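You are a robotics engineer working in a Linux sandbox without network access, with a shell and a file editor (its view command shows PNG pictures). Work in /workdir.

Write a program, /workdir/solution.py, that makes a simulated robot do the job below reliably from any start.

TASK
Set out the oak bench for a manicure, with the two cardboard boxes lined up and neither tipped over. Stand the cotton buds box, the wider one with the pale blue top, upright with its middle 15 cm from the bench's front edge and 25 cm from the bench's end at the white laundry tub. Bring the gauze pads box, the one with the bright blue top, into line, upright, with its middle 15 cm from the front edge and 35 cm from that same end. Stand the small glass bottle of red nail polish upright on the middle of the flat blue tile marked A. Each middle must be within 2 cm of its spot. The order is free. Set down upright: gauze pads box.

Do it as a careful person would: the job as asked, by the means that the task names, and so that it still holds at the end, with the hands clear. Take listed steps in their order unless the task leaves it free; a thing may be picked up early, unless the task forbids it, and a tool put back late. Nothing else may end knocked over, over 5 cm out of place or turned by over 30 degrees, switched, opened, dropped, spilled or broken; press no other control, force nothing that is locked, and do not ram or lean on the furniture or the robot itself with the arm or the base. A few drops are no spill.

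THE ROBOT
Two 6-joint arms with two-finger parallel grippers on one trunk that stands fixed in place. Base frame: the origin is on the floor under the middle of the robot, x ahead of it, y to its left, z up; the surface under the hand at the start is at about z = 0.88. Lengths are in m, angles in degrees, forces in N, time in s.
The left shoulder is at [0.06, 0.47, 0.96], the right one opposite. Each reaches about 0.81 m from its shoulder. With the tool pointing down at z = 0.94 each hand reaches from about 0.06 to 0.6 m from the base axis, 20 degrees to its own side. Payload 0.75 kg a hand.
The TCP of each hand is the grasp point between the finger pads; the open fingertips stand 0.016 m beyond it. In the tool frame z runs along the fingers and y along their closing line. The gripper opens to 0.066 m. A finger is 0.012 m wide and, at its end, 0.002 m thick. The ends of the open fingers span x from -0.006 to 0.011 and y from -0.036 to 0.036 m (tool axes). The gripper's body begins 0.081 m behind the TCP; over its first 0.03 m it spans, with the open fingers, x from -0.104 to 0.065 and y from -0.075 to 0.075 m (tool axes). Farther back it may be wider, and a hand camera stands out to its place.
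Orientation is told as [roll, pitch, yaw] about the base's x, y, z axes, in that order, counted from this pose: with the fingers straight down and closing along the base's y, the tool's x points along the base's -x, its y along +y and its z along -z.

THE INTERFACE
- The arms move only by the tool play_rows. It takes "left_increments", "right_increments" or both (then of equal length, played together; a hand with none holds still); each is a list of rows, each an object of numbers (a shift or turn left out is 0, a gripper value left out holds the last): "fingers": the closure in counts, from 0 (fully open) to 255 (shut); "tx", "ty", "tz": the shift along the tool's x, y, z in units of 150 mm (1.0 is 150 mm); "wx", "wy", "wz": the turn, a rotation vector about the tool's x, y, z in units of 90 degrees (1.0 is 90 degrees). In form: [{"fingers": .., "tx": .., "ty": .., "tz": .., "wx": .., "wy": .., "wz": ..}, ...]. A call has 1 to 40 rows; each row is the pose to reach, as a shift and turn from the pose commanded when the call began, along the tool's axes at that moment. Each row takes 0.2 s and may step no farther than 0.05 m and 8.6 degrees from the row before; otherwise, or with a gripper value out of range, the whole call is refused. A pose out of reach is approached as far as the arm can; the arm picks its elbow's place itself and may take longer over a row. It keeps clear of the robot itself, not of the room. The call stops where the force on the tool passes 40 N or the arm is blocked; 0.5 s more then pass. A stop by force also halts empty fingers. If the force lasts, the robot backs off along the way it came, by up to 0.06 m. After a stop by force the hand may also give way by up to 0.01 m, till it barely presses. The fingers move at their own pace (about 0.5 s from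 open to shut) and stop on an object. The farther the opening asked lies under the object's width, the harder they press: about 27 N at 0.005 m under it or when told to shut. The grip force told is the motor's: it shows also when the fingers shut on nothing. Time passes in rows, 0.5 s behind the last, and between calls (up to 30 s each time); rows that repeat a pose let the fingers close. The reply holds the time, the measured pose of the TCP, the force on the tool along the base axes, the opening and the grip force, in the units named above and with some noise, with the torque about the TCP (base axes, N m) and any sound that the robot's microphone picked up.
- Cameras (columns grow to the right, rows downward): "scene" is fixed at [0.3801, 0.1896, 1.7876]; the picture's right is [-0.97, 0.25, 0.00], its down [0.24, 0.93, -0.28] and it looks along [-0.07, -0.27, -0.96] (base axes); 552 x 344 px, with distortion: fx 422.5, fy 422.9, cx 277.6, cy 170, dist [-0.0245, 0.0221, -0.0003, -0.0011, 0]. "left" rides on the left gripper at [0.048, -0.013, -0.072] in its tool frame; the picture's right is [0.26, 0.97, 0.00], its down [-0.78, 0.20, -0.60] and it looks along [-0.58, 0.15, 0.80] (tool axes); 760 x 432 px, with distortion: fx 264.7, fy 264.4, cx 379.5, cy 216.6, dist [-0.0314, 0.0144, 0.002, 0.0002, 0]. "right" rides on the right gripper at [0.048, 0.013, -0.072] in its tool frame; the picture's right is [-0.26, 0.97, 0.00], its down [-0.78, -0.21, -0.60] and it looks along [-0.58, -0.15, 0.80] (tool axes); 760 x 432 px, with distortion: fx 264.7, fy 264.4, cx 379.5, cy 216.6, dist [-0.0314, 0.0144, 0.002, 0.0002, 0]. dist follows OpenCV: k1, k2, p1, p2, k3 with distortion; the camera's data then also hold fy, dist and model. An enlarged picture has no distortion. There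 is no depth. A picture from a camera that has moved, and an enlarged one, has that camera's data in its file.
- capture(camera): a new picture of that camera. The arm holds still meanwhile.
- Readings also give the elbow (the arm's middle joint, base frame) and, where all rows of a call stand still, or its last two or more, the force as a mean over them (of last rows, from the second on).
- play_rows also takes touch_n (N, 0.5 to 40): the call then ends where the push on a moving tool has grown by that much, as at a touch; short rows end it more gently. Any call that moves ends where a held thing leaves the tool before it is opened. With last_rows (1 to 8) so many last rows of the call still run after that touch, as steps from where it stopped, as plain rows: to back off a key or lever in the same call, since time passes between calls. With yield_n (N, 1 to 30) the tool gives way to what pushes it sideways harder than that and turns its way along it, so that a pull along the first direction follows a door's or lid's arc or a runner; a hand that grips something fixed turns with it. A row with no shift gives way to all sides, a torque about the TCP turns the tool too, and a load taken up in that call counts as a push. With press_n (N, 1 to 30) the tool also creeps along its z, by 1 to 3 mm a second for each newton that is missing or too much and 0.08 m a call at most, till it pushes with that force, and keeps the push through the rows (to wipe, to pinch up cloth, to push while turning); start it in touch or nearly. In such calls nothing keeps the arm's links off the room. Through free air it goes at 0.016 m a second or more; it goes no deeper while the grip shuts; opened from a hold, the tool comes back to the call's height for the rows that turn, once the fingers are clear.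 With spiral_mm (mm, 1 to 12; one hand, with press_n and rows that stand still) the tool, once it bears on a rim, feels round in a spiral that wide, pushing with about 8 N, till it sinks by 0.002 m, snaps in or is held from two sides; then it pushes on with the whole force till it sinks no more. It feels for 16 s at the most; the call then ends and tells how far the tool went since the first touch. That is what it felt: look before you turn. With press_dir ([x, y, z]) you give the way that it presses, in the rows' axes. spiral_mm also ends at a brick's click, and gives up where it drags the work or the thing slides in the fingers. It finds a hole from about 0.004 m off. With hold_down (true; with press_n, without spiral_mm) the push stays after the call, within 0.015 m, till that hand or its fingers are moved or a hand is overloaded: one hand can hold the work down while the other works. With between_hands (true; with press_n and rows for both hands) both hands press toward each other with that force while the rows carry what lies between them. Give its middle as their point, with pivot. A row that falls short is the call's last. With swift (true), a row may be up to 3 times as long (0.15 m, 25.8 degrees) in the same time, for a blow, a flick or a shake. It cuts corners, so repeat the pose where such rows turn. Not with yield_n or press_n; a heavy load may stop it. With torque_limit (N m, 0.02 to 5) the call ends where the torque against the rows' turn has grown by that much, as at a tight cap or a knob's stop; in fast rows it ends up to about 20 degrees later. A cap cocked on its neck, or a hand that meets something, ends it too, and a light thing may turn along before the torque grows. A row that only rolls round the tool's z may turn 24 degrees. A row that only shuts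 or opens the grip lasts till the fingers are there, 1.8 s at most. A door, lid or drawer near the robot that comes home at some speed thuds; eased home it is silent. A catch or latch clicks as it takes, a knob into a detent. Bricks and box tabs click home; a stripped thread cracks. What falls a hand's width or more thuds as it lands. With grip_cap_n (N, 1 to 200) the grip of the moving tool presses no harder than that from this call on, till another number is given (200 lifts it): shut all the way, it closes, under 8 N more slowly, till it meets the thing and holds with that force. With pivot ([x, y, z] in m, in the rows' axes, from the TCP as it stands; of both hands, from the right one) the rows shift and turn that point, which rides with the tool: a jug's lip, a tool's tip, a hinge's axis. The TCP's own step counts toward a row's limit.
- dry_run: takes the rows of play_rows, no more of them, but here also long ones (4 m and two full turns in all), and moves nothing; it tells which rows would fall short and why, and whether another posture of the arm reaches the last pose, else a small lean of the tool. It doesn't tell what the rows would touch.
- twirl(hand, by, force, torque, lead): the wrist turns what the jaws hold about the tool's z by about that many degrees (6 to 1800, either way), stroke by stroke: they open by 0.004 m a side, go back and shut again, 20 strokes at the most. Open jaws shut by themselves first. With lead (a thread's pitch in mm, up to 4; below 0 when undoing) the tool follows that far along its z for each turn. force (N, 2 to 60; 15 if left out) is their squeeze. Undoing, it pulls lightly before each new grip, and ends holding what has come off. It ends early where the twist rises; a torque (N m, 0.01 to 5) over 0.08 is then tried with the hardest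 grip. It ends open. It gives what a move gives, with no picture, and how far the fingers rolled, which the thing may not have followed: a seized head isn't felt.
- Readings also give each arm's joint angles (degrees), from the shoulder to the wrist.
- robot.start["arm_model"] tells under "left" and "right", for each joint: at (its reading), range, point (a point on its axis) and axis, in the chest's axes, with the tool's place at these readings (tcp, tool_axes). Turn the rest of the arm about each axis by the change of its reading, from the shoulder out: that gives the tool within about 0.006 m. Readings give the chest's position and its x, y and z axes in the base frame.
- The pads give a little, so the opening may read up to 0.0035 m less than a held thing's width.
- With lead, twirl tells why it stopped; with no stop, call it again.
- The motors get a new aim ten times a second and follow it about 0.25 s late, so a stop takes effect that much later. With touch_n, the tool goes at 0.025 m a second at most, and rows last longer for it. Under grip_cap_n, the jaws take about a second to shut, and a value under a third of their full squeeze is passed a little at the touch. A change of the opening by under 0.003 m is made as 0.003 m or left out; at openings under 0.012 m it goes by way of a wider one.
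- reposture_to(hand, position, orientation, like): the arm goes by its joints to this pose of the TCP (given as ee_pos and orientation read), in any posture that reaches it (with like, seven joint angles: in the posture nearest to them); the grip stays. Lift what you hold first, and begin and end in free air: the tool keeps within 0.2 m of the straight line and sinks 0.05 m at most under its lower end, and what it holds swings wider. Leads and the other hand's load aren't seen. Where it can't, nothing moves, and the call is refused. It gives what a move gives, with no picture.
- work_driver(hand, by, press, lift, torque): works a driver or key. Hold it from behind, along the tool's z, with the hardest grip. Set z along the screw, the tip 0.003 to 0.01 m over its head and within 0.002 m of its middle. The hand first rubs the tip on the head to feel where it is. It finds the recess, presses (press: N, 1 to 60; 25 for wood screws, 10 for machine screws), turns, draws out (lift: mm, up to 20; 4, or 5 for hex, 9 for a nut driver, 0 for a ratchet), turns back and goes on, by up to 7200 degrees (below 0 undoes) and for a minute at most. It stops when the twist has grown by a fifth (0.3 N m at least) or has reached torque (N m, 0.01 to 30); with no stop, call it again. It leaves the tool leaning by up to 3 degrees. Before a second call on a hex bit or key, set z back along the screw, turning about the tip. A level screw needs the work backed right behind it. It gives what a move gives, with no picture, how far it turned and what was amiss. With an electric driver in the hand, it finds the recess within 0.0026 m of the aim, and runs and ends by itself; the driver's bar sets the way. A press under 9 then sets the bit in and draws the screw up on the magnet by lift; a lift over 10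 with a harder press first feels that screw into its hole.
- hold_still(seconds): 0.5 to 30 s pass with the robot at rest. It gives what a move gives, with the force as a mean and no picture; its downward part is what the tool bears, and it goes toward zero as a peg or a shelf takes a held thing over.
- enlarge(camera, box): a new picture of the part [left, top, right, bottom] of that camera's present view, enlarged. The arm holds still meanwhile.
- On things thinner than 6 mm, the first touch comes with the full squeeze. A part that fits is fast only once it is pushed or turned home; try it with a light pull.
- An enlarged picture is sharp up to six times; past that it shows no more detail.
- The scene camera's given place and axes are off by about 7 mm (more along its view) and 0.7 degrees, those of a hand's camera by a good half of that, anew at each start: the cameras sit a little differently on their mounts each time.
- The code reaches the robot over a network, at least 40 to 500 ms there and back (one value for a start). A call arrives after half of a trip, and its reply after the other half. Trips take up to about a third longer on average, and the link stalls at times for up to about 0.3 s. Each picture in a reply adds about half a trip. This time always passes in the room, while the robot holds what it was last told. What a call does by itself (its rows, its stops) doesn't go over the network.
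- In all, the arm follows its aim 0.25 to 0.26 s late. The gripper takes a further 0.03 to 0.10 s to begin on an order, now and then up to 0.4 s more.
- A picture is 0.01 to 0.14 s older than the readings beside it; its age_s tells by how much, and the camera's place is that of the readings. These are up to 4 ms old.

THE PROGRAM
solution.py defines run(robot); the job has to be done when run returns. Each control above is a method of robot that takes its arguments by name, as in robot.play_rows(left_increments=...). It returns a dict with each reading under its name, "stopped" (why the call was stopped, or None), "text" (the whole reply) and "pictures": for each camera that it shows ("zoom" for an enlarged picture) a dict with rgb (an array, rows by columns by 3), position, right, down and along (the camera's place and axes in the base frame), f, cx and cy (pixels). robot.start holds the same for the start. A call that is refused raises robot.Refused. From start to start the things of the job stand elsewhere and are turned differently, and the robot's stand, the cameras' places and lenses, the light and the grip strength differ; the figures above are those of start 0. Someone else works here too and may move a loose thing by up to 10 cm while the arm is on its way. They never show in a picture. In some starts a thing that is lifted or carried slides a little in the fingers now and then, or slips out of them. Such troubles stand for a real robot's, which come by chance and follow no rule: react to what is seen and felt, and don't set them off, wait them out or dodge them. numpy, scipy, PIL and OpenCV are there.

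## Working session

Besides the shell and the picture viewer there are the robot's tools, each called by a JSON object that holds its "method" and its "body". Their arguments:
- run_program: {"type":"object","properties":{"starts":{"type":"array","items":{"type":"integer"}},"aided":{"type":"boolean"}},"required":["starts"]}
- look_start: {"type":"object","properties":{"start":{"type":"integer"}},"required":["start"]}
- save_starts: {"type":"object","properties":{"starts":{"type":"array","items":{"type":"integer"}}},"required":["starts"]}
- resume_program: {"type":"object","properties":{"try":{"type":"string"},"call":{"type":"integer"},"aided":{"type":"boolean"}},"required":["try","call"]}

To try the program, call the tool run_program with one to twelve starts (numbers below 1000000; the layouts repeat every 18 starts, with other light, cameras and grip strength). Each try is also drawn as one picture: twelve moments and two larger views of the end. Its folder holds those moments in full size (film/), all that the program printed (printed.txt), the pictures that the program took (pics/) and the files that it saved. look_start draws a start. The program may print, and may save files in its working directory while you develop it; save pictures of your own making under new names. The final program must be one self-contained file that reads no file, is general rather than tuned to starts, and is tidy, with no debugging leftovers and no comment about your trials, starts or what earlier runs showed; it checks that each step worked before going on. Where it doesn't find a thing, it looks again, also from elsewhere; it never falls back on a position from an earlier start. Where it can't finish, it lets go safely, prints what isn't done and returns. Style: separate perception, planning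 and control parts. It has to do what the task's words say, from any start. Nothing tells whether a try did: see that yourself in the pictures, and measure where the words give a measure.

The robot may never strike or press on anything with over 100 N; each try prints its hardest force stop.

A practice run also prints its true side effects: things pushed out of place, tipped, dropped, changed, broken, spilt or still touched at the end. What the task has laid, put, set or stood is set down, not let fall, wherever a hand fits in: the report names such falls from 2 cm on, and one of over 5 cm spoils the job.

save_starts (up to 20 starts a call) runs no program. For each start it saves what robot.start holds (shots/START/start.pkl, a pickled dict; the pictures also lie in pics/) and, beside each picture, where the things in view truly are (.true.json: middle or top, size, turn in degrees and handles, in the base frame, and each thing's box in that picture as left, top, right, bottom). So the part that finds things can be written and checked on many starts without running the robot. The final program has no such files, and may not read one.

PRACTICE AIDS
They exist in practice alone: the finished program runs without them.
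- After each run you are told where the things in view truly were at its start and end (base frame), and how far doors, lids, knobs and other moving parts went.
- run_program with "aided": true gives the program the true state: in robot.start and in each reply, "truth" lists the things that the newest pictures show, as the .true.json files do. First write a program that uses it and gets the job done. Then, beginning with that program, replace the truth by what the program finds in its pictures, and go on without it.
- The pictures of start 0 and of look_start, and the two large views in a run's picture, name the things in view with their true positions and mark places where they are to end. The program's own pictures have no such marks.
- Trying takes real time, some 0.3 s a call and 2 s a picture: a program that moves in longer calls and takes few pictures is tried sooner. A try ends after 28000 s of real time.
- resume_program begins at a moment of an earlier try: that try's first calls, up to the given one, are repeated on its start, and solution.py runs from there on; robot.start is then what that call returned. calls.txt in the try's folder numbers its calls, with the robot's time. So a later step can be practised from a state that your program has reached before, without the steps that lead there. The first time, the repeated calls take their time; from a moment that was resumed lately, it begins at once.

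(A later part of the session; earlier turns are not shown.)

{"method": "run_program", "body": {"starts": [52,85,92,117,103,11]}}

```text
start 52: the program ran to its end; ended at 382 s after 260 calls; force stops 0; side effects: none; picture: runs/032_start52/film.png
truly, at the start (base frame, m): cotton buds box middle [0.454, 0.177, 0.92], turned -90.0 degrees; oak bench top [0.6, 0.6, 0.88], turned -90.0 degrees; gauze pads box middle [0.433, 0.316, 0.922], turned -90.0 degrees; nail polish bottle middle [0.548, 0.0, 0.915], turned -90.0 degrees; bath letter tile middle [0.639, 0.123, 0.887], turned 158.0 degrees; baby bib middle [0.622, 0.273, 0.881], its own corners [[0.53, 0.178, 0.881], [0.697, 0.167, 0.881], [0.71, 0.363, 0.881], [0.543, 0.374, 0.881]], 100% lying open; washing sponge middle [0.615, 0.43, 0.897]; lid middle [0.548, 0.0, 0.937], turned -90.0 degrees; tablet tin lid middle [0.625, 0.53, 0.919], turned to -0.0 degrees (shut 0.0, open 125.0); tablet tin middle [0.625, 0.53, 0.897], turned -94.0 degrees; ultraviolet sanitiser door middle [0.749, 0.358, 0.97], turned to 0.0 degrees (shut 0.0, open 110.0); teething ring middle [0.615, 0.645, 0.887], turned -90.0 degrees; label printer power button middle [0.782, 0.123, 0.936], slid to -0.0 (shut 0.0, open 0.002)
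truly, at the end (base frame, m): cotton buds box middle [0.454, 0.177, 0.92], turned -90.0 degrees; oak bench top [0.6, 0.6, 0.88], turned -90.0 degrees; gauze pads box middle [0.433, 0.316, 0.922], turned -90.0 degrees; nail polish bottle middle [0.637, 0.124, 0.929], turned -61.0 degrees; bath letter tile middle [0.639, 0.123, 0.887], turned 157.0 degrees; tablet tin lid middle [0.625, 0.53, 0.919], turned to -0.0 degrees (shut 0.0, open 125.0); washing sponge middle [0.615, 0.43, 0.897]; tablet tin middle [0.625, 0.53, 0.897], turned -94.0 degrees; teething ring middle [0.615, 0.645, 0.887], turned -90.0 degrees; bottle teat middle [0.57, 0.73, 0.898], turned -90.0 degrees
truly, parts that move: tablet tin lid turns from 0 (shut) to 125 (open) degrees: -0 at the start, -0 to -0 on the way, -0 at the end; ultraviolet sanitiser door turns from 0 (shut) to 110 (open) degrees: 0 at the start, 0 to 0 on the way, 0 at the end; label printer power button slides from 0 (shut) to 2 (open) mm: -0 at the start, -0 to -0 on the way, -0 at the end; kettle switch turns from 0 (shut) to 14 (open) degrees: 0 at the start, 0 to 0 on the way, 0 at the end; label printer print button slides from 0 (shut) to 2 (open) mm: -0 at the start, -0 to -0 on the way, -0 at the end; kettle lid turns from 0 (shut) to 82 (open) degrees: -0 at the start, -0 to -0 on the way, -0 at the end; label tape cover turns from 0 (shut) to 105 (open) degrees: -0 at the start, -0 to -0 on the way, -0 at the end; ultraviolet sanitiser start button slides from 0 (shut) to 2 (open) mm: -0 at the start, -0 to -0 on the way, -0 at the end
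Setback: the nail polish bottle no longer shows where the fingers took it.
Setback: the nail polish bottle no longer shows where the fingers took it.
Setback: the nail polish bottle no longer shows where the fingers took it.
Not done: the cotton buds box is not on its spot.
Not done: the gauze pads box is not on its spot.

start 85: the program ran to its end; ended at 380 s after 281 calls; force stops 0; side effects: none; picture: runs/032_start85/film.png
truly, at the start (base frame, m): cotton buds box middle [0.417, 0.029, 0.92], turned -90.0 degrees; oak bench top [0.55, 0.45, 0.88], turned -90.0 degrees; gauze pads box middle [0.357, 0.171, 0.922], turned -90.0 degrees; nail polish bottle middle [0.51, -0.169, 0.915], turned -90.0 degrees; bath letter tile middle [0.558, -0.037, 0.887], turned 26.0 degrees; lid middle [0.51, -0.169, 0.937], turned -90.0 degrees; baby bib middle [0.572, 0.123, 0.881], its own corners [[0.48, 0.028, 0.881], [0.647, 0.017, 0.881], [0.66, 0.213, 0.881], [0.493, 0.224, 0.881]], 100% lying open; washing sponge middle [0.565, 0.28, 0.897]; ultraviolet sanitiser start button middle [0.704, 0.148, 1.073], slid to -0.0 (shut 0.0, open 0.002); tablet tin lid middle [0.575, 0.38, 0.919], turned to -0.0 degrees (shut 0.0, open 125.0); ultraviolet sanitiser door middle [0.699, 0.208, 0.97], turned to 0.0 degrees (shut 0.0, open 110.0); tablet tin middle [0.575, 0.38, 0.897], turned -94.0 degrees; kettle switch middle [0.683, -0.327, 0.918], turned to 0.0 degrees (shut 0.0, open 14.0); label printer print button middle [0.732, -0.093, 0.936], slid to -0.0 (shut 0.0, open 0.002); label printer power button middle [0.732, -0.027, 0.936], slid to -0.0 (shut 0.0, open 0.002)
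truly, at the end (base frame, m): cotton buds box middle [0.417, 0.029, 0.92], turned -90.0 degrees; oak bench top [0.55, 0.45, 0.88], turned -90.0 degrees; gauze pads box middle [0.357, 0.171, 0.922], turned -90.0 degrees; nail polish bottle middle [0.556, -0.038, 0.929], turned -71.0 degrees; bath letter tile middle [0.559, -0.037, 0.887], turned 26.0 degrees; bottle teat middle [0.52, 0.58, 0.898], turned -90.0 degrees; lid middle [0.577, 0.67, 1.008], turned -30.0 degrees; teething ring middle [0.565, 0.495, 0.887], turned -90.0 degrees; tablet tin lid middle [0.575, 0.38, 0.919], turned to -0.0 degrees (shut 0.0, open 125.0); baby bottle middle [0.577, 0.67, 0.938], turned -30.0 degrees; tablet tin middle [0.575, 0.38, 0.897], turned -94.0 degrees; baby dummy middle [0.595, 0.59, 0.898], turned -60.0 degrees; washing sponge middle [0.565, 0.28, 0.897]
truly, parts that move: ultraviolet sanitiser start button slides from 0 (shut) to 2 (open) mm: -0 at the start, -0 to -0 on the way, -0 at the end; tablet tin lid turns from 0 (shut) to 125 (open) degrees: -0 at the start, -0 to -0 on the way, -0 at the end; ultraviolet sanitiser door turns from 0 (shut) to 110 (open) degrees: 0 at the start, 0 to 0 on the way, 0 at the end; kettle switch turns from 0 (shut) to 14 (open) degrees: 0 at the start, 0 to 0 on the way, 0 at the end; label printer print button slides from 0 (shut) to 2 (open) mm: -0 at the start, -0 to -0 on the way, -0 at the end; label printer power button slides from 0 (shut) to 2 (open) mm: -0 at the start, -0 to -0 on the way, -0 at the end; label tape cover turns from 0 (shut) to 105 (open) degrees: -0 at the start, -0 to -0 on the way, -0 at the end; kettle lid turns from 0 (shut) to 82 (open) degrees: -0 at the start, -0 to -0 on the way, -0 at the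 end
Setback: the nail polish bottle no longer shows where the fingers took it.
Setback: the nail polish bottle no longer shows where the fingers took it.
Setback: the nail polish bottle no longer shows where the fingers took it.
Not done: the cotton buds box is not on its spot.
Not done: the gauze pads box is not on its spot.

start 92: the program ran to its end; ended at 446 s after 280 calls; force stops 0; side effects: none; picture: runs/032_start92/film.png
truly, at the start (base frame, m): cotton buds box middle [0.41, -0.022, 0.92], turned -90.0 degrees; oak bench top [0.55, 0.4, 0.88], turned -90.0 degrees; gauze pads box middle [0.352, 0.06, 0.922], turned -90.0 degrees; nail polish bottle middle [0.51, -0.222, 0.915], turned -90.0 degrees; bath letter tile middle [0.528, -0.11, 0.887], turned -36.0 degrees; lid middle [0.577, 0.62, 1.008], turned -30.0 degrees; lid middle [0.565, 0.7, 1.008], turned -50.0 degrees; baby bottle middle [0.577, 0.62, 0.938], turned -30.0 degrees; baby bottle middle [0.565, 0.7, 0.938], turned -50.0 degrees; bottle teat middle [0.52, 0.53, 0.898], turned -90.0 degrees; lid middle [0.51, -0.222, 0.937], turned -90.0 degrees; baby bottle middle [0.577, 0.79, 0.938], turned -70.0 degrees; baby dummy middle [0.595, 0.54, 0.898], turned -60.0 degrees; formula maker start button middle [0.654, 0.723, 1.112], slid to -0.0 (shut 0.0, open 0.002); teething ring middle [0.565, 0.445, 0.887], turned -90.0 degrees; baby muslin middle [0.361, 0.899, 0.881], its own corners [[0.195, 1.046, 0.88], [0.214, 0.744, 0.883], [0.517, 0.757, 0.881], [0.499, 1.059, 0.882]], 100% lying open
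truly, at the end (base frame, m): cotton buds box middle [0.41, -0.022, 0.92], turned -90.0 degrees; oak bench top [0.55, 0.4, 0.88], turned -90.0 degrees; gauze pads box middle [0.352, 0.06, 0.922], turned -90.0 degrees; nail polish bottle middle [0.527, -0.11, 0.929], turned -92.0 degrees; bath letter tile middle [0.528, -0.11, 0.887], turned -36.0 degrees; bottle teat middle [0.52, 0.53, 0.898], turned -90.0 degrees; lid middle [0.577, 0.62, 1.008], turned -30.0 degrees; lid middle [0.565, 0.7, 1.008], turned -50.0 degrees; teething ring middle [0.565, 0.445, 0.887], turned -90.0 degrees; baby bottle middle [0.577, 0.62, 0.938], turned -30.0 degrees; baby dummy middle [0.595, 0.54, 0.898], turned -60.0 degrees; tablet tin lid middle [0.575, 0.33, 0.919], turned to -0.0 degrees (shut 0.0, open 125.0); baby bottle middle [0.565, 0.7, 0.938], turned -50.0 degrees; tablet tin middle [0.575, 0.33, 0.897], turned -94.0 degrees; formula maker start button middle [0.654, 0.723, 1.112], slid to -0.0 (shut 0.0, open 0.002); lid middle [0.527, -0.11, 0.951], turned -92.0 degrees
truly, parts that move: formula maker start button slides from 0 (shut) to 2 (open) mm: -0 at the start, -0 to -0 on the way, -0 at the end; tablet tin lid turns from 0 (shut) to 125 (open) degrees: -0 at the start, -0 to -0 on the way, -0 at the end; kettle switch turns from 0 (shut) to 14 (open) degrees: 0 at the start, 0 to 0 on the way, 0 at the end; label printer print button slides from 0 (shut) to 2 (open) mm: -0 at the start, -0 to -0 on the way, -0 at the end; label printer power button slides from 0 (shut) to 2 (open) mm: -0 at the start, -0 to -0 on the way, -0 at the end; kettle lid turns from 0 (shut) to 82 (open) degrees: -0 at the start, -0 to -0 on the way, -0 at the end; label tape cover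 turns from 0 (shut) to 105 (open) degrees: -0 at the start, -0 to -0 on the way, -0 at the end; ultraviolet sanitiser start button slides from 0 (shut) to 2 (open) mm: -0 at the start, -0 to -0 on the way, -0 at the end
Setback: the nail polish bottle no longer shows where the fingers took it.
Setback: the nail polish bottle no longer shows where the fingers took it.
Not done: the cotton buds box is not on its spot.
Not done: the gauze pads box is not on its spot.

start 117: the program ran to its end; ended at 415 s after 283 calls; force stops 0; side effects: none; picture: runs/032_start117/film.png
truly, at the start (base frame, m): cotton buds box middle [0.392, -0.018, 0.92], turned -90.0 degrees; oak bench top [0.55, 0.4, 0.88], turned -90.0 degrees; gauze pads box middle [0.354, 0.107, 0.922], turned -90.0 degrees; nail polish bottle middle [0.51, -0.2, 0.915], turned -90.0 degrees; bath letter tile middle [0.586, -0.14, 0.887], turned -145.0 degrees; lid middle [0.51, -0.2, 0.937], turned -90.0 degrees; baby bib middle [0.572, 0.073, 0.881], its own corners [[0.48, -0.022, 0.881], [0.647, -0.033, 0.881], [0.66, 0.163, 0.881], [0.493, 0.174, 0.881]], 100% lying open; washing sponge middle [0.565, 0.23, 0.897]; kettle switch middle [0.683, -0.378, 0.918], turned to 0.0 degrees (shut 0.0, open 14.0); ultraviolet sanitiser start button middle [0.704, 0.098, 1.073], slid to -0.0 (shut 0.0, open 0.002); tablet tin lid middle [0.575, 0.33, 0.919], turned to -0.0 degrees (shut 0.0, open 125.0); ultraviolet sanitiser door middle [0.699, 0.158, 0.97], turned to 0.0 degrees (shut 0.0, open 110.0); label printer print button middle [0.732, -0.143, 0.936], slid to -0.0 (shut 0.0, open 0.002); tablet tin middle [0.575, 0.33, 0.897], turned -94.0 degrees; kettle lid middle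 [0.78, -0.326, 1.095], turned to -0.0 degrees (shut 0.0, open 82.0)
truly, at the end (base frame, m): cotton buds box middle [0.392, -0.018, 0.92], turned -90.0 degrees; oak bench top [0.55, 0.4, 0.88], turned -90.0 degrees; gauze pads box middle [0.354, 0.107, 0.922], turned -90.0 degrees; nail polish bottle middle [0.586, -0.138, 0.929], turned -95.0 degrees; bath letter tile middle [0.587, -0.14, 0.887], turned -145.0 degrees; bottle teat middle [0.52, 0.53, 0.898], turned -90.0 degrees; lid middle [0.577, 0.62, 1.008], turned -30.0 degrees; lid middle [0.565, 0.7, 1.008], turned -50.0 degrees; baby bottle middle [0.577, 0.62, 0.938], turned -30.0 degrees; teething ring middle [0.565, 0.445, 0.887], turned -90.0 degrees; baby dummy middle [0.595, 0.54, 0.898], turned -60.0 degrees; tablet tin lid middle [0.575, 0.33, 0.919], turned to -0.0 degrees (shut 0.0, open 125.0); baby bottle middle [0.565, 0.7, 0.938], turned -50.0 degrees; tablet tin middle [0.575, 0.33, 0.897], turned -94.0 degrees; washing sponge middle [0.565, 0.23, 0.897]; baby bottle middle [0.577, 0.79, 0.938], turned -70.0 degrees
truly, parts that move: kettle switch turns from 0 (shut) to 14 (open) degrees: 0 at the start, 0 to 0 on the way, 0 at the end; ultraviolet sanitiser start button slides from 0 (shut) to 2 (open) mm: -0 at the start, -0 to -0 on the way, -0 at the end; tablet tin lid turns from 0 (shut) to 125 (open) degrees: -0 at the start, -0 to -0 on the way, -0 at the end; ultraviolet sanitiser door turns from 0 (shut) to 110 (open) degrees: 0 at the start, 0 to 0 on the way, 0 at the end; label printer print button slides from 0 (shut) to 2 (open) mm: -0 at the start, -0 to -0 on the way, -0 at the end; kettle lid turns from 0 (shut) to 82 (open) degrees: -0 at the start, -0 to -0 on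 the way, -0 at the end; label printer power button slides from 0 (shut) to 2 (open) mm: -0 at the start, -0 to -0 on the way, -0 at the end; label tape cover turns from 0 (shut) to 105 (open) degrees: -0 at the start, -0 to -0 on the way, -0 at the end
Setback: the nail polish bottle no longer shows where the fingers took it.
Not done: the cotton buds box is not on its spot.
Not done: the gauze pads box is not on its spot.

start 103: the program ran to its end; ended at 435 s after 269 calls; force stops 0; side effects: none; picture: runs/032_start103/film.png
truly, at the start (base frame, m): cotton buds box middle [0.417, 0.029, 0.92], turned -90.0 degrees; oak bench top [0.55, 0.45, 0.88], turned -90.0 degrees; gauze pads box middle [0.357, 0.171, 0.922], turned -90.0 degrees; nail polish bottle middle [0.51, -0.169, 0.915], turned -90.0 degrees; bath letter tile middle [0.558, -0.037, 0.887], turned 26.0 degrees; lid middle [0.51, -0.169, 0.937], turned -90.0 degrees; baby bib middle [0.572, 0.123, 0.881], its own corners [[0.48, 0.028, 0.881], [0.647, 0.017, 0.881], [0.66, 0.213, 0.881], [0.493, 0.224, 0.881]], 100% lying open; washing sponge middle [0.565, 0.28, 0.897]; ultraviolet sanitiser start button middle [0.704, 0.148, 1.073], slid to -0.0 (shut 0.0, open 0.002); tablet tin lid middle [0.575, 0.38, 0.919], turned to -0.0 degrees (shut 0.0, open 125.0)
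truly, at the end (base frame, m): cotton buds box middle [0.417, 0.029, 0.92], turned -90.0 degrees; oak bench top [0.55, 0.45, 0.88], turned -90.0 degrees; gauze pads box middle [0.357, 0.171, 0.922], turned -90.0 degrees; nail polish bottle middle [0.56, -0.034, 0.929], turned -88.0 degrees; bath letter tile middle [0.559, -0.037, 0.887], turned 26.0 degrees; teething ring middle [0.565, 0.495, 0.887], turned -90.0 degrees; tablet tin lid middle [0.575, 0.38, 0.919], turned to -0.0 degrees (shut 0.0, open 125.0); baby bottle middle [0.577, 0.67, 0.938], turned -30.0 degrees; tablet tin middle [0.575, 0.38, 0.897], turned -94.0 degrees; baby dummy middle [0.595, 0.59, 0.898], turned -60.0 degrees; washing sponge middle [0.565, 0.28, 0.897]
truly, parts that move: ultraviolet sanitiser start button slides from 0 (shut) to 2 (open) mm: -0 at the start, -0 to -0 on the way, -0 at the end; tablet tin lid turns from 0 (shut) to 125 (open) degrees: -0 at the start, -0 to -0 on the way, -0 at the end; kettle switch turns from 0 (shut) to 14 (open) degrees: 0 at the start, 0 to 0 on the way, 0 at the end; label printer print button slides from 0 (shut) to 2 (open) mm: -0 at the start, -0 to -0 on the way, -0 at the end; label printer power button slides from 0 (shut) to 2 (open) mm: -0 at the start, -0 to -0 on the way, -0 at the end; kettle lid turns from 0 (shut) to 82 (open) degrees: -0 at the start, -0 to -0 on the way, -0 at the end; label tape cover turns from 0 (shut) to 105 (open) degrees: -0 at the start, -0 to -0 on the way, -0 at the end; ultraviolet sanitiser door turns from 0 (shut) to 110 (open) degrees: 0 at the start, 0 to 0 on the way, 0 at the end
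Setback: the nail polish bottle no longer shows where the fingers took it.
Setback: the nail polish bottle no longer shows where the fingers took it.
Not done: the cotton buds box is not on its spot.
Not done: the gauze pads box is not on its spot.

start 11: the program ran to its end; ended at 452 s after 279 calls; force stops 0; side effects: none; picture: runs/032_start11/film.png
truly, at the start (base frame, m): cotton buds box middle [0.448, 0.115, 0.92], turned -90.0 degrees; gauze pads box middle [0.439, 0.238, 0.922], turned -90.0 degrees; nail polish bottle middle [0.55, -0.1, 0.915], turned -90.0 degrees; bath letter tile middle [0.625, 0.024, 0.887], turned -52.0 degrees; lid middle [0.55, -0.1, 0.937], turned -90.0 degrees; baby bib middle [0.622, 0.173, 0.881], its own corners [[0.53, 0.078, 0.881], [0.697, 0.067, 0.881], [0.711, 0.263, 0.881], [0.543, 0.274, 0.881]], 100% lying open; washing sponge middle [0.615, 0.33, 0.897]; tablet tin lid middle [0.625, 0.43, 0.919], turned to -0.0 degrees (shut 0.0, open 125.0); tablet tin middle [0.625, 0.43, 0.897], turned -94.0 degrees; ultraviolet sanitiser start button middle [0.754, 0.198, 1.073], slid to -0.0 (shut 0.0, open 0.002)
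truly, at the end (base frame, m): cotton buds box middle [0.448, 0.115, 0.92], turned -90.0 degrees; gauze pads box middle [0.439, 0.238, 0.922], turned -90.0 degrees; nail polish bottle middle [0.629, 0.026, 0.929], turned -87.0 degrees; bath letter tile middle [0.625, 0.024, 0.887], turned -52.0 degrees; washing sponge middle [0.615, 0.33, 0.897]
truly, parts that move: tablet tin lid turns from 0 (shut) to 125 (open) degrees: -0 at the start, -0 to -0 on the way, -0 at the end; ultraviolet sanitiser start button slides from 0 (shut) to 2 (open) mm: -0 at the start, -0 to -0 on the way, -0 at the end; kettle switch turns from 0 (shut) to 14 (open) degrees: 0 at the start, 0 to 0 on the way, 0 at the end; label printer print button slides from 0 (shut) to 2 (open) mm: -0 at the start, -0 to -0 on the way, -0 at the end; label printer power button slides from 0 (shut) to 2 (open) mm: -0 at the start, -0 to -0 on the way, -0 at the end; kettle lid turns from 0 (shut) to 82 (open) degrees: -0 at the start, -0 to -0 on the way, -0 at the end; label tape cover turns from 0 (shut) to 105 (open) degrees: -0 at the start, -0 to -0 on the way, -0 at the end; ultraviolet sanitiser door turns from 0 (shut) to 110 (open) degrees: 0 at the start, 0 to 0 on the way, 0 at the end
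Setback: the nail polish bottle no longer shows where the fingers took it.
Setback: the nail polish bottle no longer shows where the fingers took it.
Setback: the nail polish bottle no longer shows where the fingers took it.
Setback: the nail polish bottle no longer shows where the fingers took it.
Not done: the cotton buds box is not on its spot.
Not done: the gauze pads box is not on its spot.
```

```bash
cd /workdir && ls && cat dev/build.sh && wc -l src/*.py && cat src/00_head.py src/10_picture.py
```

```text
dev
pics
runs
shots
solution.py
src
start0
#!/bin/bash
cd /workdir
if [ "$1" = final ]; then cat src/*.py > solution.py; else cat src/*.py dev/wrap.py > solution.py; fi
python -c "import runpy; runpy.run_path('solution.py')"
  205 src/00_head.py
  395 src/10_picture.py
  280 src/20_survey.py
   53 src/30_linkage.py
  323 src/40_plan.py
  151 src/50_arm.py
  313 src/60_job.py
 1720 total
"""Sets out the oak bench for a manicure.

Perception fits the outlines of the things and of the bench's edges to the pictures, and keeps
one estimate of where they stand and of how far the cameras and hands are from their readings.
Planning picks an order, a grip and a low way across the bench for each thing.
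Control moves the arms, guides each grasp by the hand's camera and checks every step.
"""
import contextlib
import copy
import functools
import itertools
from dataclasses import dataclass, replace

import cv2
import numpy as np
from scipy import sparse
from scipy.linalg import block_diag
from scipy.optimize import least_squares
from scipy.sparse.csgraph import dijkstra
from scipy.spatial import KDTree
from scipy.spatial.transform import Rotation

# ---------------------------------------------------------------------------------------------
# The job, its things and the robot's hands (metres, radians, base frame)
# ---------------------------------------------------------------------------------------------

HANDS = ("left", "right")
BENCH_Z = 0.88
BENCH_THICKNESS = 0.03
UP = np.array([0.0, 0.0, 1.0])
DEGREE = np.radians(1.0)


@dataclass(frozen=True)
class Thing:
    """A thing of the job. Its own frame lies at the middle of its foot, x along its length."""
    name: str
    shape: str
    size: tuple
    colour: str


COTTON = Thing("cotton buds box", "box", (0.100, 0.040, 0.080), "pale")
GAUZE = Thing("gauze pads box", "box", (0.085, 0.040, 0.085), "bright")
BOTTLE = Thing("nail polish bottle", "bottle", (0.030, 0.030, 0.073), "red")
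TILE = Thing("tile", "tile", (0.052, 0.052, 0.014), "bright")
THINGS = (COTTON, GAUZE, BOTTLE, TILE)

# The least turn after which a shape looks the same again.
SYMMETRY = {"box": np.pi, "tile": np.pi / 2, "bottle": 1e-6}

# Where the boxes belong: distance from the bench's front edge and from its end at the tub.
SPOTS = {COTTON: (0.15, 0.25), GAUZE: (0.15, 0.35)}
TOLERANCE = 0.02

# The bottle's profile as (radius, height) rings.
BOTTLE_BODY = ((0.0140, 0.0005), (0.0150, 0.0030), (0.0150, 0.0260), (0.0135, 0.0292), (0.0100, 0.0318))
BOTTLE_CAP = ((0.0095, 0.0400), (0.0092, 0.0728))

FULL_OPENING = 0.066
# The middle of the flat pads lies this far beyond the TCP. Behind them the fingers taper apart.
PAD_Z = 0.010
# Corners of the finger on the tool's +y side, with y counted from half the opening.
FINGER = np.array([[0.0172, 0.0222, -0.030], [0.0080, 0.0023, 0.016], [0.0080, 0.0003, 0.016],
                   [-0.0020, 0.0003, 0.016], [-0.0202, 0.0052, -0.036], [-0.0020, 0.0023, 0.016],
                   [-0.0180, 0.0222, -0.030], [0.0230, 0.0052, -0.036],
                   [0.0240, 0.0070, -0.055], [0.0240, 0.0240, -0.055],
                   [0.0200, 0.0070, -0.075], [0.0200, 0.0240, -0.075],
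                   [-0.0200, 0.0070, -0.075], [-0.0200, 0.0240, -0.075]])
# Blocks of the hand behind the fingers, as (least corner, greatest corner) in the tool frame.
HAND_BLOCKS = np.array([[[-0.020, -0.075, -0.103], [0.020, 0.075, -0.075]],
                        [[0.020, -0.022, -0.105], [0.065, 0.022, -0.068]],
                        [[-0.104, -0.024, -0.145], [-0.040, 0.024, -0.088]],
                        [[-0.035, -0.032, -0.230], [0.035, 0.032, -0.100]]])
WRIST_Z = -0.2


# ---------------------------------------------------------------------------------------------
# Geometry
# ---------------------------------------------------------------------------------------------

TOOL_DOWN = np.diag([-1.0, 1.0, -1.0])


def unit(v):
    return v / np.maximum(np.linalg.norm(v, axis=-1, keepdims=True), 1e-12)


def wrap(angle, period=2 * np.pi):
    return (angle + period / 2) % period - period / 2


def turn(rotvec):
    return cv2.Rodrigues(np.asarray(rotvec, float))[0]


def rotvec_of(axes):
    return Rotation.from_matrix(axes).as_rotvec()


def yawed(angle):
    return turn([0.0, 0.0, angle])


def pitched(angle):
    return turn([0.0, angle, 0.0])


@dataclass(frozen=True, eq=False)
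class Frame:
    """A place and three axes (the columns of a rotation matrix)."""
    origin: np.ndarray
    axes: np.ndarray

    def to_base(self, points):
        return points @ self.axes.T + self.origin

    def to_own(self, points):
        return (points - self.origin) @ self.axes

    def inverse(self):
        return Frame(-self.origin @ self.axes, self.axes.T)

    def __matmul__(self, other):
        return Frame(self.to_base(other.origin), self.axes @ other.axes)

    def nudged(self, shift, rotvec=(0.0, 0.0, 0.0)):
        """This frame shifted and turned about its origin, both along the base's axes."""
        return Frame(self.origin + shift, turn(rotvec) @ self.axes)


def apart(a, b):
    """The distance and the angle between two frames."""
    return np.linalg.norm(a.origin - b.origin), np.linalg.norm(rotvec_of(b.axes @ a.axes.T))


def between(a, b, share):
    return a.nudged(share * (b.origin - a.origin), share * rotvec_of(b.axes @ a.axes.T))


def standing(pose, foot=BENCH_Z):
    """The frame of something that stands upright at pose = (x, y, yaw)."""
    return Frame(np.array([pose[0], pose[1], foot]), yawed(pose[2]))


def pose_of(frame):
    return np.array([*frame.origin[:2], np.arctan2(frame.axes[1, 0], frame.axes[0, 0])])


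def foot_height(thing, place, tile):
    """The bottle stands on the tile where it is over it; all else stands on the bench."""
    on_tile = thing is BOTTLE and tile is not None and np.linalg.norm(place[:2] - tile[:2]) < 0.028
    return BENCH_Z + TILE.size[2] * on_tile


def placed(thing, pose, layout):
    """The frame of a thing that stands at `pose` among the things of a layout."""
    return standing(pose, foot_height(thing, pose, layout.get(TILE)))


def lattice(*axes):
    return np.stack(np.meshgrid(*axes, indexing="ij"), axis=-1).reshape(-1, len(axes))


def span(half, step):
    return np.arange(-round(half / step), round(half / step) + 1) * step


def read_tool(reply, hand):
    axes = Rotation.from_euler("xyz", reply[hand + "_orientation"], degrees=True).as_matrix()
    return Frame(np.array(reply[hand + "_ee_pos"], float), axes @ TOOL_DOWN)


def rings(profile, count=24):
    angles = np.linspace(0, 2 * np.pi, count, endpoint=False)
    return np.array([[r * np.cos(a), r * np.sin(a), z] for r, z in profile for a in angles])


def corners(thing, margin=0.0):
    """Points in the thing's own frame whose convex hull is its shape, grown by a margin."""
    length, width, height = thing.size
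    signs = np.array([[1, 1, 1], [-1, 1, 1], [-1, -1, 1], [1, -1, 1]])
    if thing.shape == "bottle":
        points = rings(BOTTLE_BODY + BOTTLE_CAP)
    elif thing.shape == "box":
        points = np.vstack([signs * [length / 2, width / 2, z] for z in (0.0, height)])
    else:
        rounded = [[length / 2 - a, width / 2 - b, z]
                   for a, b in ((0.0, 0.004), (0.004, 0.0), (0.0012, 0.0012))
                   for z in (0.002, height - 0.002)]
        rounded += [[length / 2 - 0.002, width / 2 - 0.002, z] for z in (0.0, height)]
        points = np.vstack([signs * point for point in rounded])
    return points + (points - UP * height / 2) * 2 * margin / np.array(thing.size)


def finger_corners(side, opening):
    return (FINGER + [0.0, opening / 2, 0.0]) * [1, side, 1]


def both_fingers(opening):
    return [finger_corners(side, opening) for side in (-1, 1)]


def block_corners(block):
    return np.array(list(itertools.product(*block.T)))


# ---------------------------------------------------------------------------------------------
# Perception: pictures and outlines
# ---------------------------------------------------------------------------------------------

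OAK_CHROMA = np.array([0.18, -0.33])
NEAREST = 0.012
LEAST_POINTS = 10


def ramp(values, low, high):
    return np.clip((values - low) / (high - low), 0.0, 1.0).astype(np.float32)


class Picture:
    """An undistorted picture with its colour cues, each a map of values from 0 to 1."""

    def __init__(self, data):
        axes = np.array([data["right"], data["down"], data["along"]], float).T
        self.given = Frame(np.array(data["position"], float), Rotation.from_matrix(axes).as_matrix())
        self.focal = np.array([data["f"], data.get("fy", data["f"])])
        self.centre = np.array([data["cx"], data["cy"]])
        rgb = np.ascontiguousarray(data["rgb"], np.float32)
        self.height, self.width = rgb.shape[:2]
        self.clear = np.ones(rgb.shape[:2], np.float32)
        if "dist" in data:
            rgb = self._undistorted(rgb, np.array(data["dist"], float))
        self.rgb = cv2.GaussianBlur(rgb, (0, 0), 0.7)
        self.cues = self._colour_cues()

    def _undistorted(self, rgb, dist):
        lens = np.array([[self.focal[0], 0, self.centre[0]], [0, self.focal[1], self.centre[1]], [0, 0, 1]])
        maps = cv2.initUndistortRectifyMap(lens, dist, None, lens, (self.width, self.height), cv2.CV_32F)
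        self.clear = cv2.remap(self.clear, *maps, cv2.INTER_NEAREST)
        return cv2.remap(rgb, *maps, cv2.INTER_LINEAR, borderMode=cv2.BORDER_REPLICATE)

    def _colour_cues(self):
        """Colour classes, after the oak in view has been used to balance colour and exposure."""
        logs = np.log(self.rgb + 8)
        chroma = np.dstack([logs[..., 0] - logs[..., 1], logs[..., 2] - logs[..., 1]])
        level = self.rgb.max(axis=2)
        oak = (np.abs(chroma - OAK_CHROMA) < [0.13, 0.13]).all(axis=2) & (level > 110)
        oak_level = 190.0
        if oak.mean() > 0.03:
            chroma += np.clip(OAK_CHROMA - np.median(chroma[oak], axis=0), -0.08, 0.08)
            oak_level = np.median(level[oak])
        redness, blueness = chroma[..., 0], chroma[..., 1] - chroma[..., 0]
        level = level / oak_level
        lit = ramp(level, 0.22, 0.40)
        bright = ramp(-redness, 0.17, 0.32) * ramp(level, 0.12, 0.25)
        cool = np.maximum(ramp(blueness, -0.42, -0.14) * lit, bright)
        return {"red": ramp(redness, 0.40, 0.70) * ramp(level, 0.15, 0.30),
                "bright": bright,
                "pale": ramp(blueness, -0.02, 0.06) * (1 - bright) * ramp(level, 0.45, 0.60),
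                "cool": cool,
                "pale outline": cool - 0.5 * bright,
                "bright outline": 0.5 * cool + 0.5 * bright,
                "oak": ramp(level * (1 - np.exp(blueness)), 0.05, 0.30),
                "bare": (np.abs(chroma - OAK_CHROMA) < [0.14, 0.17]).all(axis=2).astype(np.float32),
                "dark": 1 - ramp(level, 0.30, 0.60)}

    def project(self, camera, points):
        own = camera.to_own(points)
        return own[..., :2] / np.maximum(own[..., 2:], 1e-4) * self.focal + self.centre

    def sample(self, image, pixels):
        """Values of a map at pixels of any shape; zero outside the picture."""
        flat = np.clip(pixels, -9, 9999).reshape(-1, 2).astype(np.float32)
        padded = np.vstack([flat, np.zeros((-len(flat) % 256 or 256, 2), np.float32)]).reshape(-1, 256, 2)
        values = cv2.remap(image, padded, None, cv2.INTER_LINEAR)
        return values.reshape(-1, *image.shape[2:])[:len(flat)].reshape(*pixels.shape[:-1], *image.shape[2:])

    def hull_mask(self, camera, points, margin):
        """The pixels that a convex body covers, and `margin` pixels round them."""
        mask = np.zeros((self.height, self.width), np.uint8)
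        own = camera.to_own(points)
        ahead, behind = own[own[:, 2] >= NEAREST], own[own[:, 2] < NEAREST]
        if len(ahead):
            cuts = [a + (b - a) * (a[2] - NEAREST) / (a[2] - b[2]) for a in ahead for b in behind]
            pixels = self.project(camera, camera.to_base(np.vstack([ahead, *cuts])))
            hull = cv2.convexHull(np.round(pixels).astype(np.int32))
            cv2.fillConvexPoly(mask, hull, 1)
            cv2.polylines(mask, [hull], True, 1, max(1, 2 * margin))
        return mask.astype(np.float32)

    def without(self, camera, bodies, margin):
        """This picture with some convex bodies masked out."""
        masked = copy.copy(self)
        for points in bodies:
            masked.clear = masked.clear * (1 - self.hull_mask(camera, points, margin))
        return masked


@dataclass(eq=False)
class Outline:
    """Points on a body's edges, each with the direction that leads out of it as the eye sees it.

    Going outward, the named cue falls; with no cue, the colour changes in some way.
    """
    points: np.ndarray
    outward: np.ndarray
    cue: str


def outline_along(segments, eye, inner, cue, spacing):
    points, tangents = [np.zeros((0, 3))], [np.zeros((0, 3))]
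    for a, b in segments:
        count = max(1, round(np.linalg.norm(b - a) / spacing))
        points.append(a + np.outer((np.arange(count) + 0.5) / count, b - a))
        tangents.append(np.tile(b - a, (count, 1)))
    points = np.vstack(points)
    outward = unit(np.cross(np.vstack(tangents), points - eye))
    outward *= np.sign(np.sum(outward * (points - inner), axis=1))[:, None]
    return Outline(points, outward, cue)


def rim(points, eye):
    """Index pairs of the edges that bound a convex body as the eye sees it."""
    rays = unit(points - eye)
    ahead = unit(rays.mean(axis=0))
    across = np.linalg.svd(ahead[None])[2][1:]
    flat = rays @ across.T / np.maximum(rays @ ahead, 0.02)[:, None]
    hull = cv2.convexHull(flat.astype(np.float32), returnPoints=False).ravel()
    return list(zip(hull, np.roll(hull, -1)))


def silhouette(points, eye, cue, spacing):
    segments = [(points[i], points[j]) for i, j in rim(points, eye)]
    return outline_along(segments, eye, points.mean(axis=0), cue, spacing)


def box_creases(thing, eye, spacing):
    """The edges between two faces of a box that both face the eye."""
    points, middle = corners(thing), UP * thing.size[2] / 2
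    half = np.array(thing.size) / 2
    facing = np.sign(eye - middle) * (np.abs(eye - middle) - half > 0.04 * np.linalg.norm(eye - middle))
    sides = np.sign(points - middle)
    segments = [(points[i], points[j]) for i, j in itertools.combinations(range(8), 2)
                if np.sum((sides[i] == sides[j]) & (sides[i] == facing)) == 2]
    return outline_along(segments, eye, middle, None, spacing)


def bottle_outlines(eye):
    """The red body's rim where the cap leaves it free, and the cap's top."""
    body = silhouette(rings(BOTTLE_BODY, 32), eye, "red", 0.003)
    rays = body.points[:, None] + np.linspace(0, 0.08, 41)[:, None] * unit(eye - body.points)[:, None]
    covered = ((np.linalg.norm(rays[..., :2], axis=2) < 0.0115) & (rays[..., 2] > BOTTLE_BODY[-1][1])
               & (rays[..., 2] < BOTTLE.size[2] + 0.002)).any(axis=1)
    outlines = [Outline(body.points[~covered], body.outward[~covered], "red")]
    if unit(eye - UP * BOTTLE.size[2])[2] > 0.4:
        outlines.append(silhouette(rings(BOTTLE_CAP[-1:], 16), eye, "cool", 0.004))
    return outlines


def thing_outlines(thing, eye):
    """The outlines of a thing in its own frame, for an eye given in that frame."""
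    if thing.shape == "bottle":
        return bottle_outlines(eye)
    if thing.shape == "tile":
        return [silhouette(corners(thing), eye, "bright", 0.004)]
    return [silhouette(corners(thing), eye, thing.colour + " outline", 0.004), box_creases(thing, eye, 0.004)]


def bench_outline(eye, edge):
    """The front edge (0) or the end (1) of the bench, whose frame lies at the corner between them."""
    corner = -UP * BENCH_THICKNESS * (eye[edge] < 0)
    far = ([0.0, 0.95, 0.0], [0.42, 0.0, 0.0])[edge]
    return outline_along([(corner, corner + far)], eye, np.array([0.3, 0.5, 0.0]), "oak", 0.008)


def colour_spots(thing):
    """Points in the thing's own frame at which its colour shows from above."""
    length, width, height = thing.size
    if thing.shape == "bottle":
        return rings([(0.0125, 0.030)], 12)
    if thing.shape == "tile":
        return rings([(0.021, height)], 12)
    return np.array([[x * length, y * width, height] for x in np.linspace(-0.4, 0.4, 5) for y in (-0.3, 0.0, 0.3)])


@dataclass(eq=False)
class Edges:
    """Where the points of an outline were found: a pixel on the edge, and the edge's normal."""
    points: np.ndarray
    pixels: np.ndarray
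    normals: np.ndarray
    slack: np.ndarray
    in_view: int

    def only(self, chosen):
        return Edges(self.points[chosen], self.pixels[chosen], self.normals[chosen], self.slack[chosen], self.in_view)


def trace(picture, camera, frame, outline, reach):
    """Looks across an outline for its edge, up to `reach` times each point's slack away."""
    points = frame.to_base(outline.points)
    depth = camera.to_own(points)[:, 2]
    pixels = picture.project(camera, points)
    keep = (depth > 2 * NEAREST) & (picture.sample(picture.clear, pixels) > 0.99)
    points, depth, pixels = points[keep], depth[keep], pixels[keep]
    outward = outline.outward[keep] @ frame.axes.T
    tangent = np.cross(outward, points - camera.origin)
    along = unit(picture.project(camera, points + 1e-4 * unit(tangent)) - pixels)
    normals = along[:, ::-1] * [1, -1]
    normals *= np.sign(np.sum(normals * (picture.project(camera, points + 1e-4 * outward) - pixels), axis=1))[:, None]
    slack = 0.8 + 0.0005 * picture.focal[0] / depth
    if not len(points):
        return Edges(outline.points[keep], pixels, normals, slack, 0)

    span = int(np.ceil(reach * slack.max())) + 5
    offsets = np.arange(-span, span + 1.0)
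    across = pixels[:, None] + offsets[:, None] * normals[:, None]
    colours = picture.sample(picture.rgb, across)
    change = np.linalg.norm(np.roll(colours, -1, axis=1) - np.roll(colours, 1, axis=1), axis=2)

    def mean_at(values, shifts):
        return np.mean([np.roll(values, -shift, axis=1) for shift in shifts], axis=0)

    if outline.cue:
        cue = picture.sample(picture.cues[outline.cue], across)
        step = mean_at(cue, (-3, -2, -1)) - mean_at(cue, (1, 2, 3))
        score = np.where(step > 0.25, step * np.sqrt(change), 0.0)
    else:
        score = np.where(change > 9, np.sqrt(change), 0.0)
    nearness = 1 - 0.5 * (offsets / (reach * slack[:, None])) ** 2
    score *= np.where(nearness >= 0.5, nearness, 0.0)
    score *= mean_at(picture.sample(picture.clear, across), (-2, 0, 2)) > 0.99

    rows, best = np.arange(len(points)), score.argmax(axis=1)
    found = score[rows, best] > 0
    window = np.clip(best[:, None] + np.arange(-2, 3), 0, 2 * span)
    weights = change[rows[:, None], window] ** 3 + 1e-9
    shift = np.sum(weights * offsets[window], axis=1) / weights.sum(axis=1)
    pixels = pixels + shift[:, None] * normals
    return Edges(outline.points[keep], pixels, normals, slack, len(points)).only(found)


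def misses(picture, camera, frame, edges):
    """How far each point's image lies from its edge, in units of its slack."""
    gaps = picture.project(camera, frame.to_base(edges.points)) - edges.pixels
    return np.sum(gaps * edges.normals, axis=1) / edges.slack


def fitting(picture, camera, frame, edges):
    """The edges that lie on the outline, or evenly just inside it, as where bright surroundings bleed in."""
    miss = misses(picture, camera, frame, edges)
    return edges.only(np.abs(miss - np.clip(miss.sum() / max(len(miss), 1), 0.0, 0.9)) < 1.0)


def contrast(picture, camera, frame, outlines, shifts, probe, least):
    """For each shift of a body: the mean fall of the cues across its outlines.

    The mean is taken over at least `least` points, so that a body barely in view scores low.
    """
    total, count = 0.0, 0.0
    for outline in outlines:
        if outline.cue and len(outline.points):
            points = frame.to_base(outline.points)
            pixel = np.linalg.norm(points - camera.origin, axis=1, keepdims=True) / picture.focal[0]
            step = outline.outward @ frame.axes.T * np.maximum(probe, 2.5 * pixel)
            sides = [picture.project(camera, side + shifts[:, None]) for side in (points - step, points + step)]
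            seen = picture.sample(picture.clear, sides[0]) * picture.sample(picture.clear, sides[1])
            inner, outer = (picture.sample(picture.cues[outline.cue], side) for side in sides)
            total, count = total + np.sum((inner - outer) * seen, axis=1), count + seen.sum(axis=1)
    return total / np.maximum(count, least)


def best_pose(picture, camera, thing, foot, middle, shifts, yaws):
    """The (score, pose) among shifts from `middle` and yaws that suits the picture best."""
    shifts = np.column_stack([shifts, np.zeros(len(shifts))])
    best = (-np.inf, None)
    for yaw in yaws:
        frame = standing([*middle, yaw], foot)
        outlines = [Outline(o.points[::2], o.outward[::2], o.cue)
                    for o in thing_outlines(thing, frame.to_own(camera.origin))]
        least = 0.5 * sum(len(o.points) for o in outlines if o.cue)
        spots = picture.project(camera, frame.to_base(colour_spots(thing)) + shifts[:, None])
        seen = picture.sample(picture.clear, spots)
        coloured = picture.sample(picture.cues[thing.colour], spots) * seen
        colour = coloured.sum(axis=1) / np.maximum(seen.sum(axis=1), 4)
        scores = np.minimum(colour, 0.8) * (0.2 + contrast(picture, camera, frame, outlines, shifts, 0.004, least))
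        k = scores.argmax()
        best = max(best, (scores[k], np.array([*(middle + shifts[k, :2]), yaw])), key=lambda found: found[0])
    return best


def nearest_fit(picture, camera, thing, foot, pose):
    """The pose within a centimetre or so of `pose` at which the thing's outline shows best."""
    frame = standing(pose, foot)
    outlines = thing_outlines(thing, frame.to_own(camera.origin))
    shifts = lattice(span(0.012, 0.002), span(0.012, 0.002), [0.0])
    least = 0.25 * sum(len(outline.points) for outline in outlines if outline.cue)
    scores = contrast(picture, camera, frame, outlines, shifts, 0.003, least) - 5 * np.linalg.norm(shifts, axis=1)
    return pose + shifts[scores.argmax()]


def likely_poses(picture, camera, thing, tile, region):
    """Poses within region = (x0, y0, x1, y1) at which the thing may be standing, best first."""
    cell = 0.004
    xs, ys = np.arange(region[0], region[2], cell), np.arange(region[1], region[3], cell)
    cells = lattice(xs, ys, [BENCH_Z + colour_spots(thing)[0, 2]]).reshape(len(xs), len(ys), 3)
    pixels = picture.project(camera, cells)
    coloured = picture.sample(picture.cues[thing.colour] * picture.clear, pixels) > 0.5
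    patches = cv2.morphologyEx(coloured.astype(np.uint8), cv2.MORPH_CLOSE, np.ones((3, 3), np.uint8))
    count, labels, stats, _ = cv2.connectedComponentsWithStats(patches)
    smallest = {"box": 40, "tile": 25, "bottle": 4}[thing.shape]
    period = SYMMETRY[thing.shape]
    found = []
    for label in sorted(range(1, count), key=lambda k: -stats[k, cv2.CC_STAT_AREA])[:5]:
        if stats[label, cv2.CC_STAT_AREA] < smallest:
            break
        patch = (labels == label).astype(np.uint8)
        middle = cells[patch > 0][:, :2].mean(axis=0)
        places = cells[cv2.dilate(patch, np.ones((7, 7), np.uint8)) > 0][:, :2]
        places = places[np.argsort(np.linalg.norm(places - middle, axis=1))[:1500]]
        foot = foot_height(thing, middle, tile)
        _, pose = best_pose(picture, camera, thing, foot, middle, places - middle, np.arange(0, period, np.radians(10)))
        foot = foot_height(thing, pose, tile)
        yaws = pose[2] + span(min(np.radians(7.5), period / 4), np.radians(2.5))
        found.append(best_pose(picture, camera, thing, foot, pose[:2], lattice(*[span(0.012, 0.002)] * 2), yaws))
    return [pose for score, pose in sorted(found, key=lambda f: -f[0]) if score > 0.22]


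def likely_bench(picture, camera, pose, edge, play, twist):
    """The bench pose near `pose` at which its front edge (0) or its end (1) shows best, or None."""
    best = (0.4, None)
    for yaw in pose[2] + span(twist, np.radians(0.5)):
        frame = standing([pose[0], pose[1], yaw])
        outline = bench_outline(frame.to_own(camera.origin), edge)
        shifts = np.outer(span(play, 0.003), frame.axes[:, edge])
        scores = contrast(picture, camera, frame, [outline], shifts, 0.004, 16)
        k = scores.argmax()
        if scores[k] > best[0]:
            best = (scores[k], np.array([*(pose[:2] + shifts[k, :2]), yaw]))
    return best[1]


def locate_hand_camera(picture, tool):
    """The hand camera's frame in the tool frame, from where it sees the open fingertips, or None."""
    camera, own = tool.inverse() @ picture.given, standing([0, 0, 0], 0)
    outlines = []
    for side in (-1, 1):
        a, b, c, d, e = tip = finger_corners(side, FULL_OPENING)[:5]
        segments = [(b + 0.08 * (a - b), b + 0.5 * (a - b)), (c, d), (d + 0.08 * (e - d), d + 0.5 * (e - d))]
        outlines.append(outline_along(segments, camera.origin, tip.mean(axis=0), "dark", 0.002))
    shifts = lattice(*[span(0.016, 0.002)] * 3)
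    camera = camera.nudged(-shifts[contrast(picture, camera, own, outlines, shifts, 0.0015, 10).argmax()])
    for reach in (3, 2, 1.5):
        edges = [trace(picture, camera, own, outline, reach) for outline in outlines]
        if any(len(e.points) < 0.6 * len(o.points) for e, o in zip(edges, outlines)):
            return None

        def residuals(shift):
            return np.concatenate([misses(picture, camera.nudged(shift), own, e) for e in edges])

        fit = least_squares(residuals, np.zeros(3), loss="cauchy", f_scale=0.3, x_scale=0.001)
        camera = camera.nudged(fit.x)
    return camera if np.median(np.abs(fit.fun)) < 0.3 else None


def grip_in_view(picture, camera, thing, grip):
    """The grip on a held thing as the hand's camera shows it, or None if the thing does not show.

    The thing may have slid from where `grip` has it, and swung between the pads. A change is
    a shift and a turn along the thing's axes; its other three parts only take up small errors.
    """
    held = grip.inverse()
    play = np.array([0.003, 0.001, 0.004, 0.015, 0.06, 0.015])

    def moved(change):
        return (Frame(np.zeros(3), turn(held.axes @ change[3:])) @ held).nudged(held.axes @ change[:3])

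    def outlines_at(frame):
        return thing_outlines(thing, frame.to_own(camera.origin))[:2 if thing.shape == "box" else 1]

    def score(change):
        frame, shifts = moved(change), np.outer(span(0.004, 0.002), held.axes[:, 0])
        outlines = outlines_at(frame)
        least = 0.35 * len(outlines[0].points)
        return contrast(picture, camera, frame, outlines, shifts, 0.002, least).max() - 0.8 * abs(change[4])

    start = change = max(lattice([0], [0], np.arange(-0.036, 0.007, 0.003), [0], span(0.3, 0.1), [0]), key=score)
    for reach in (4, 3, 2):
        edges = [trace(picture, camera, moved(change), outline, reach) for outline in outlines_at(moved(change))]

        def residuals(step):
            miss = np.concatenate([misses(picture, camera, moved(change + step * play), e) for e in edges])
            return np.concatenate([np.arcsinh(2 * miss) / 3, (change - start) / play + step])

        change = change + play * least_squares(residuals, np.zeros(6)).x
    found = np.sum(np.abs(misses(picture, camera, moved(change), edges[0])) < 1.3)
    if found < max(LEAST_POINTS, 0.5 * edges[0].in_view):
        return None
    return moved(change * [1, 0, 1, 0, 1, 0]).inverse()
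```

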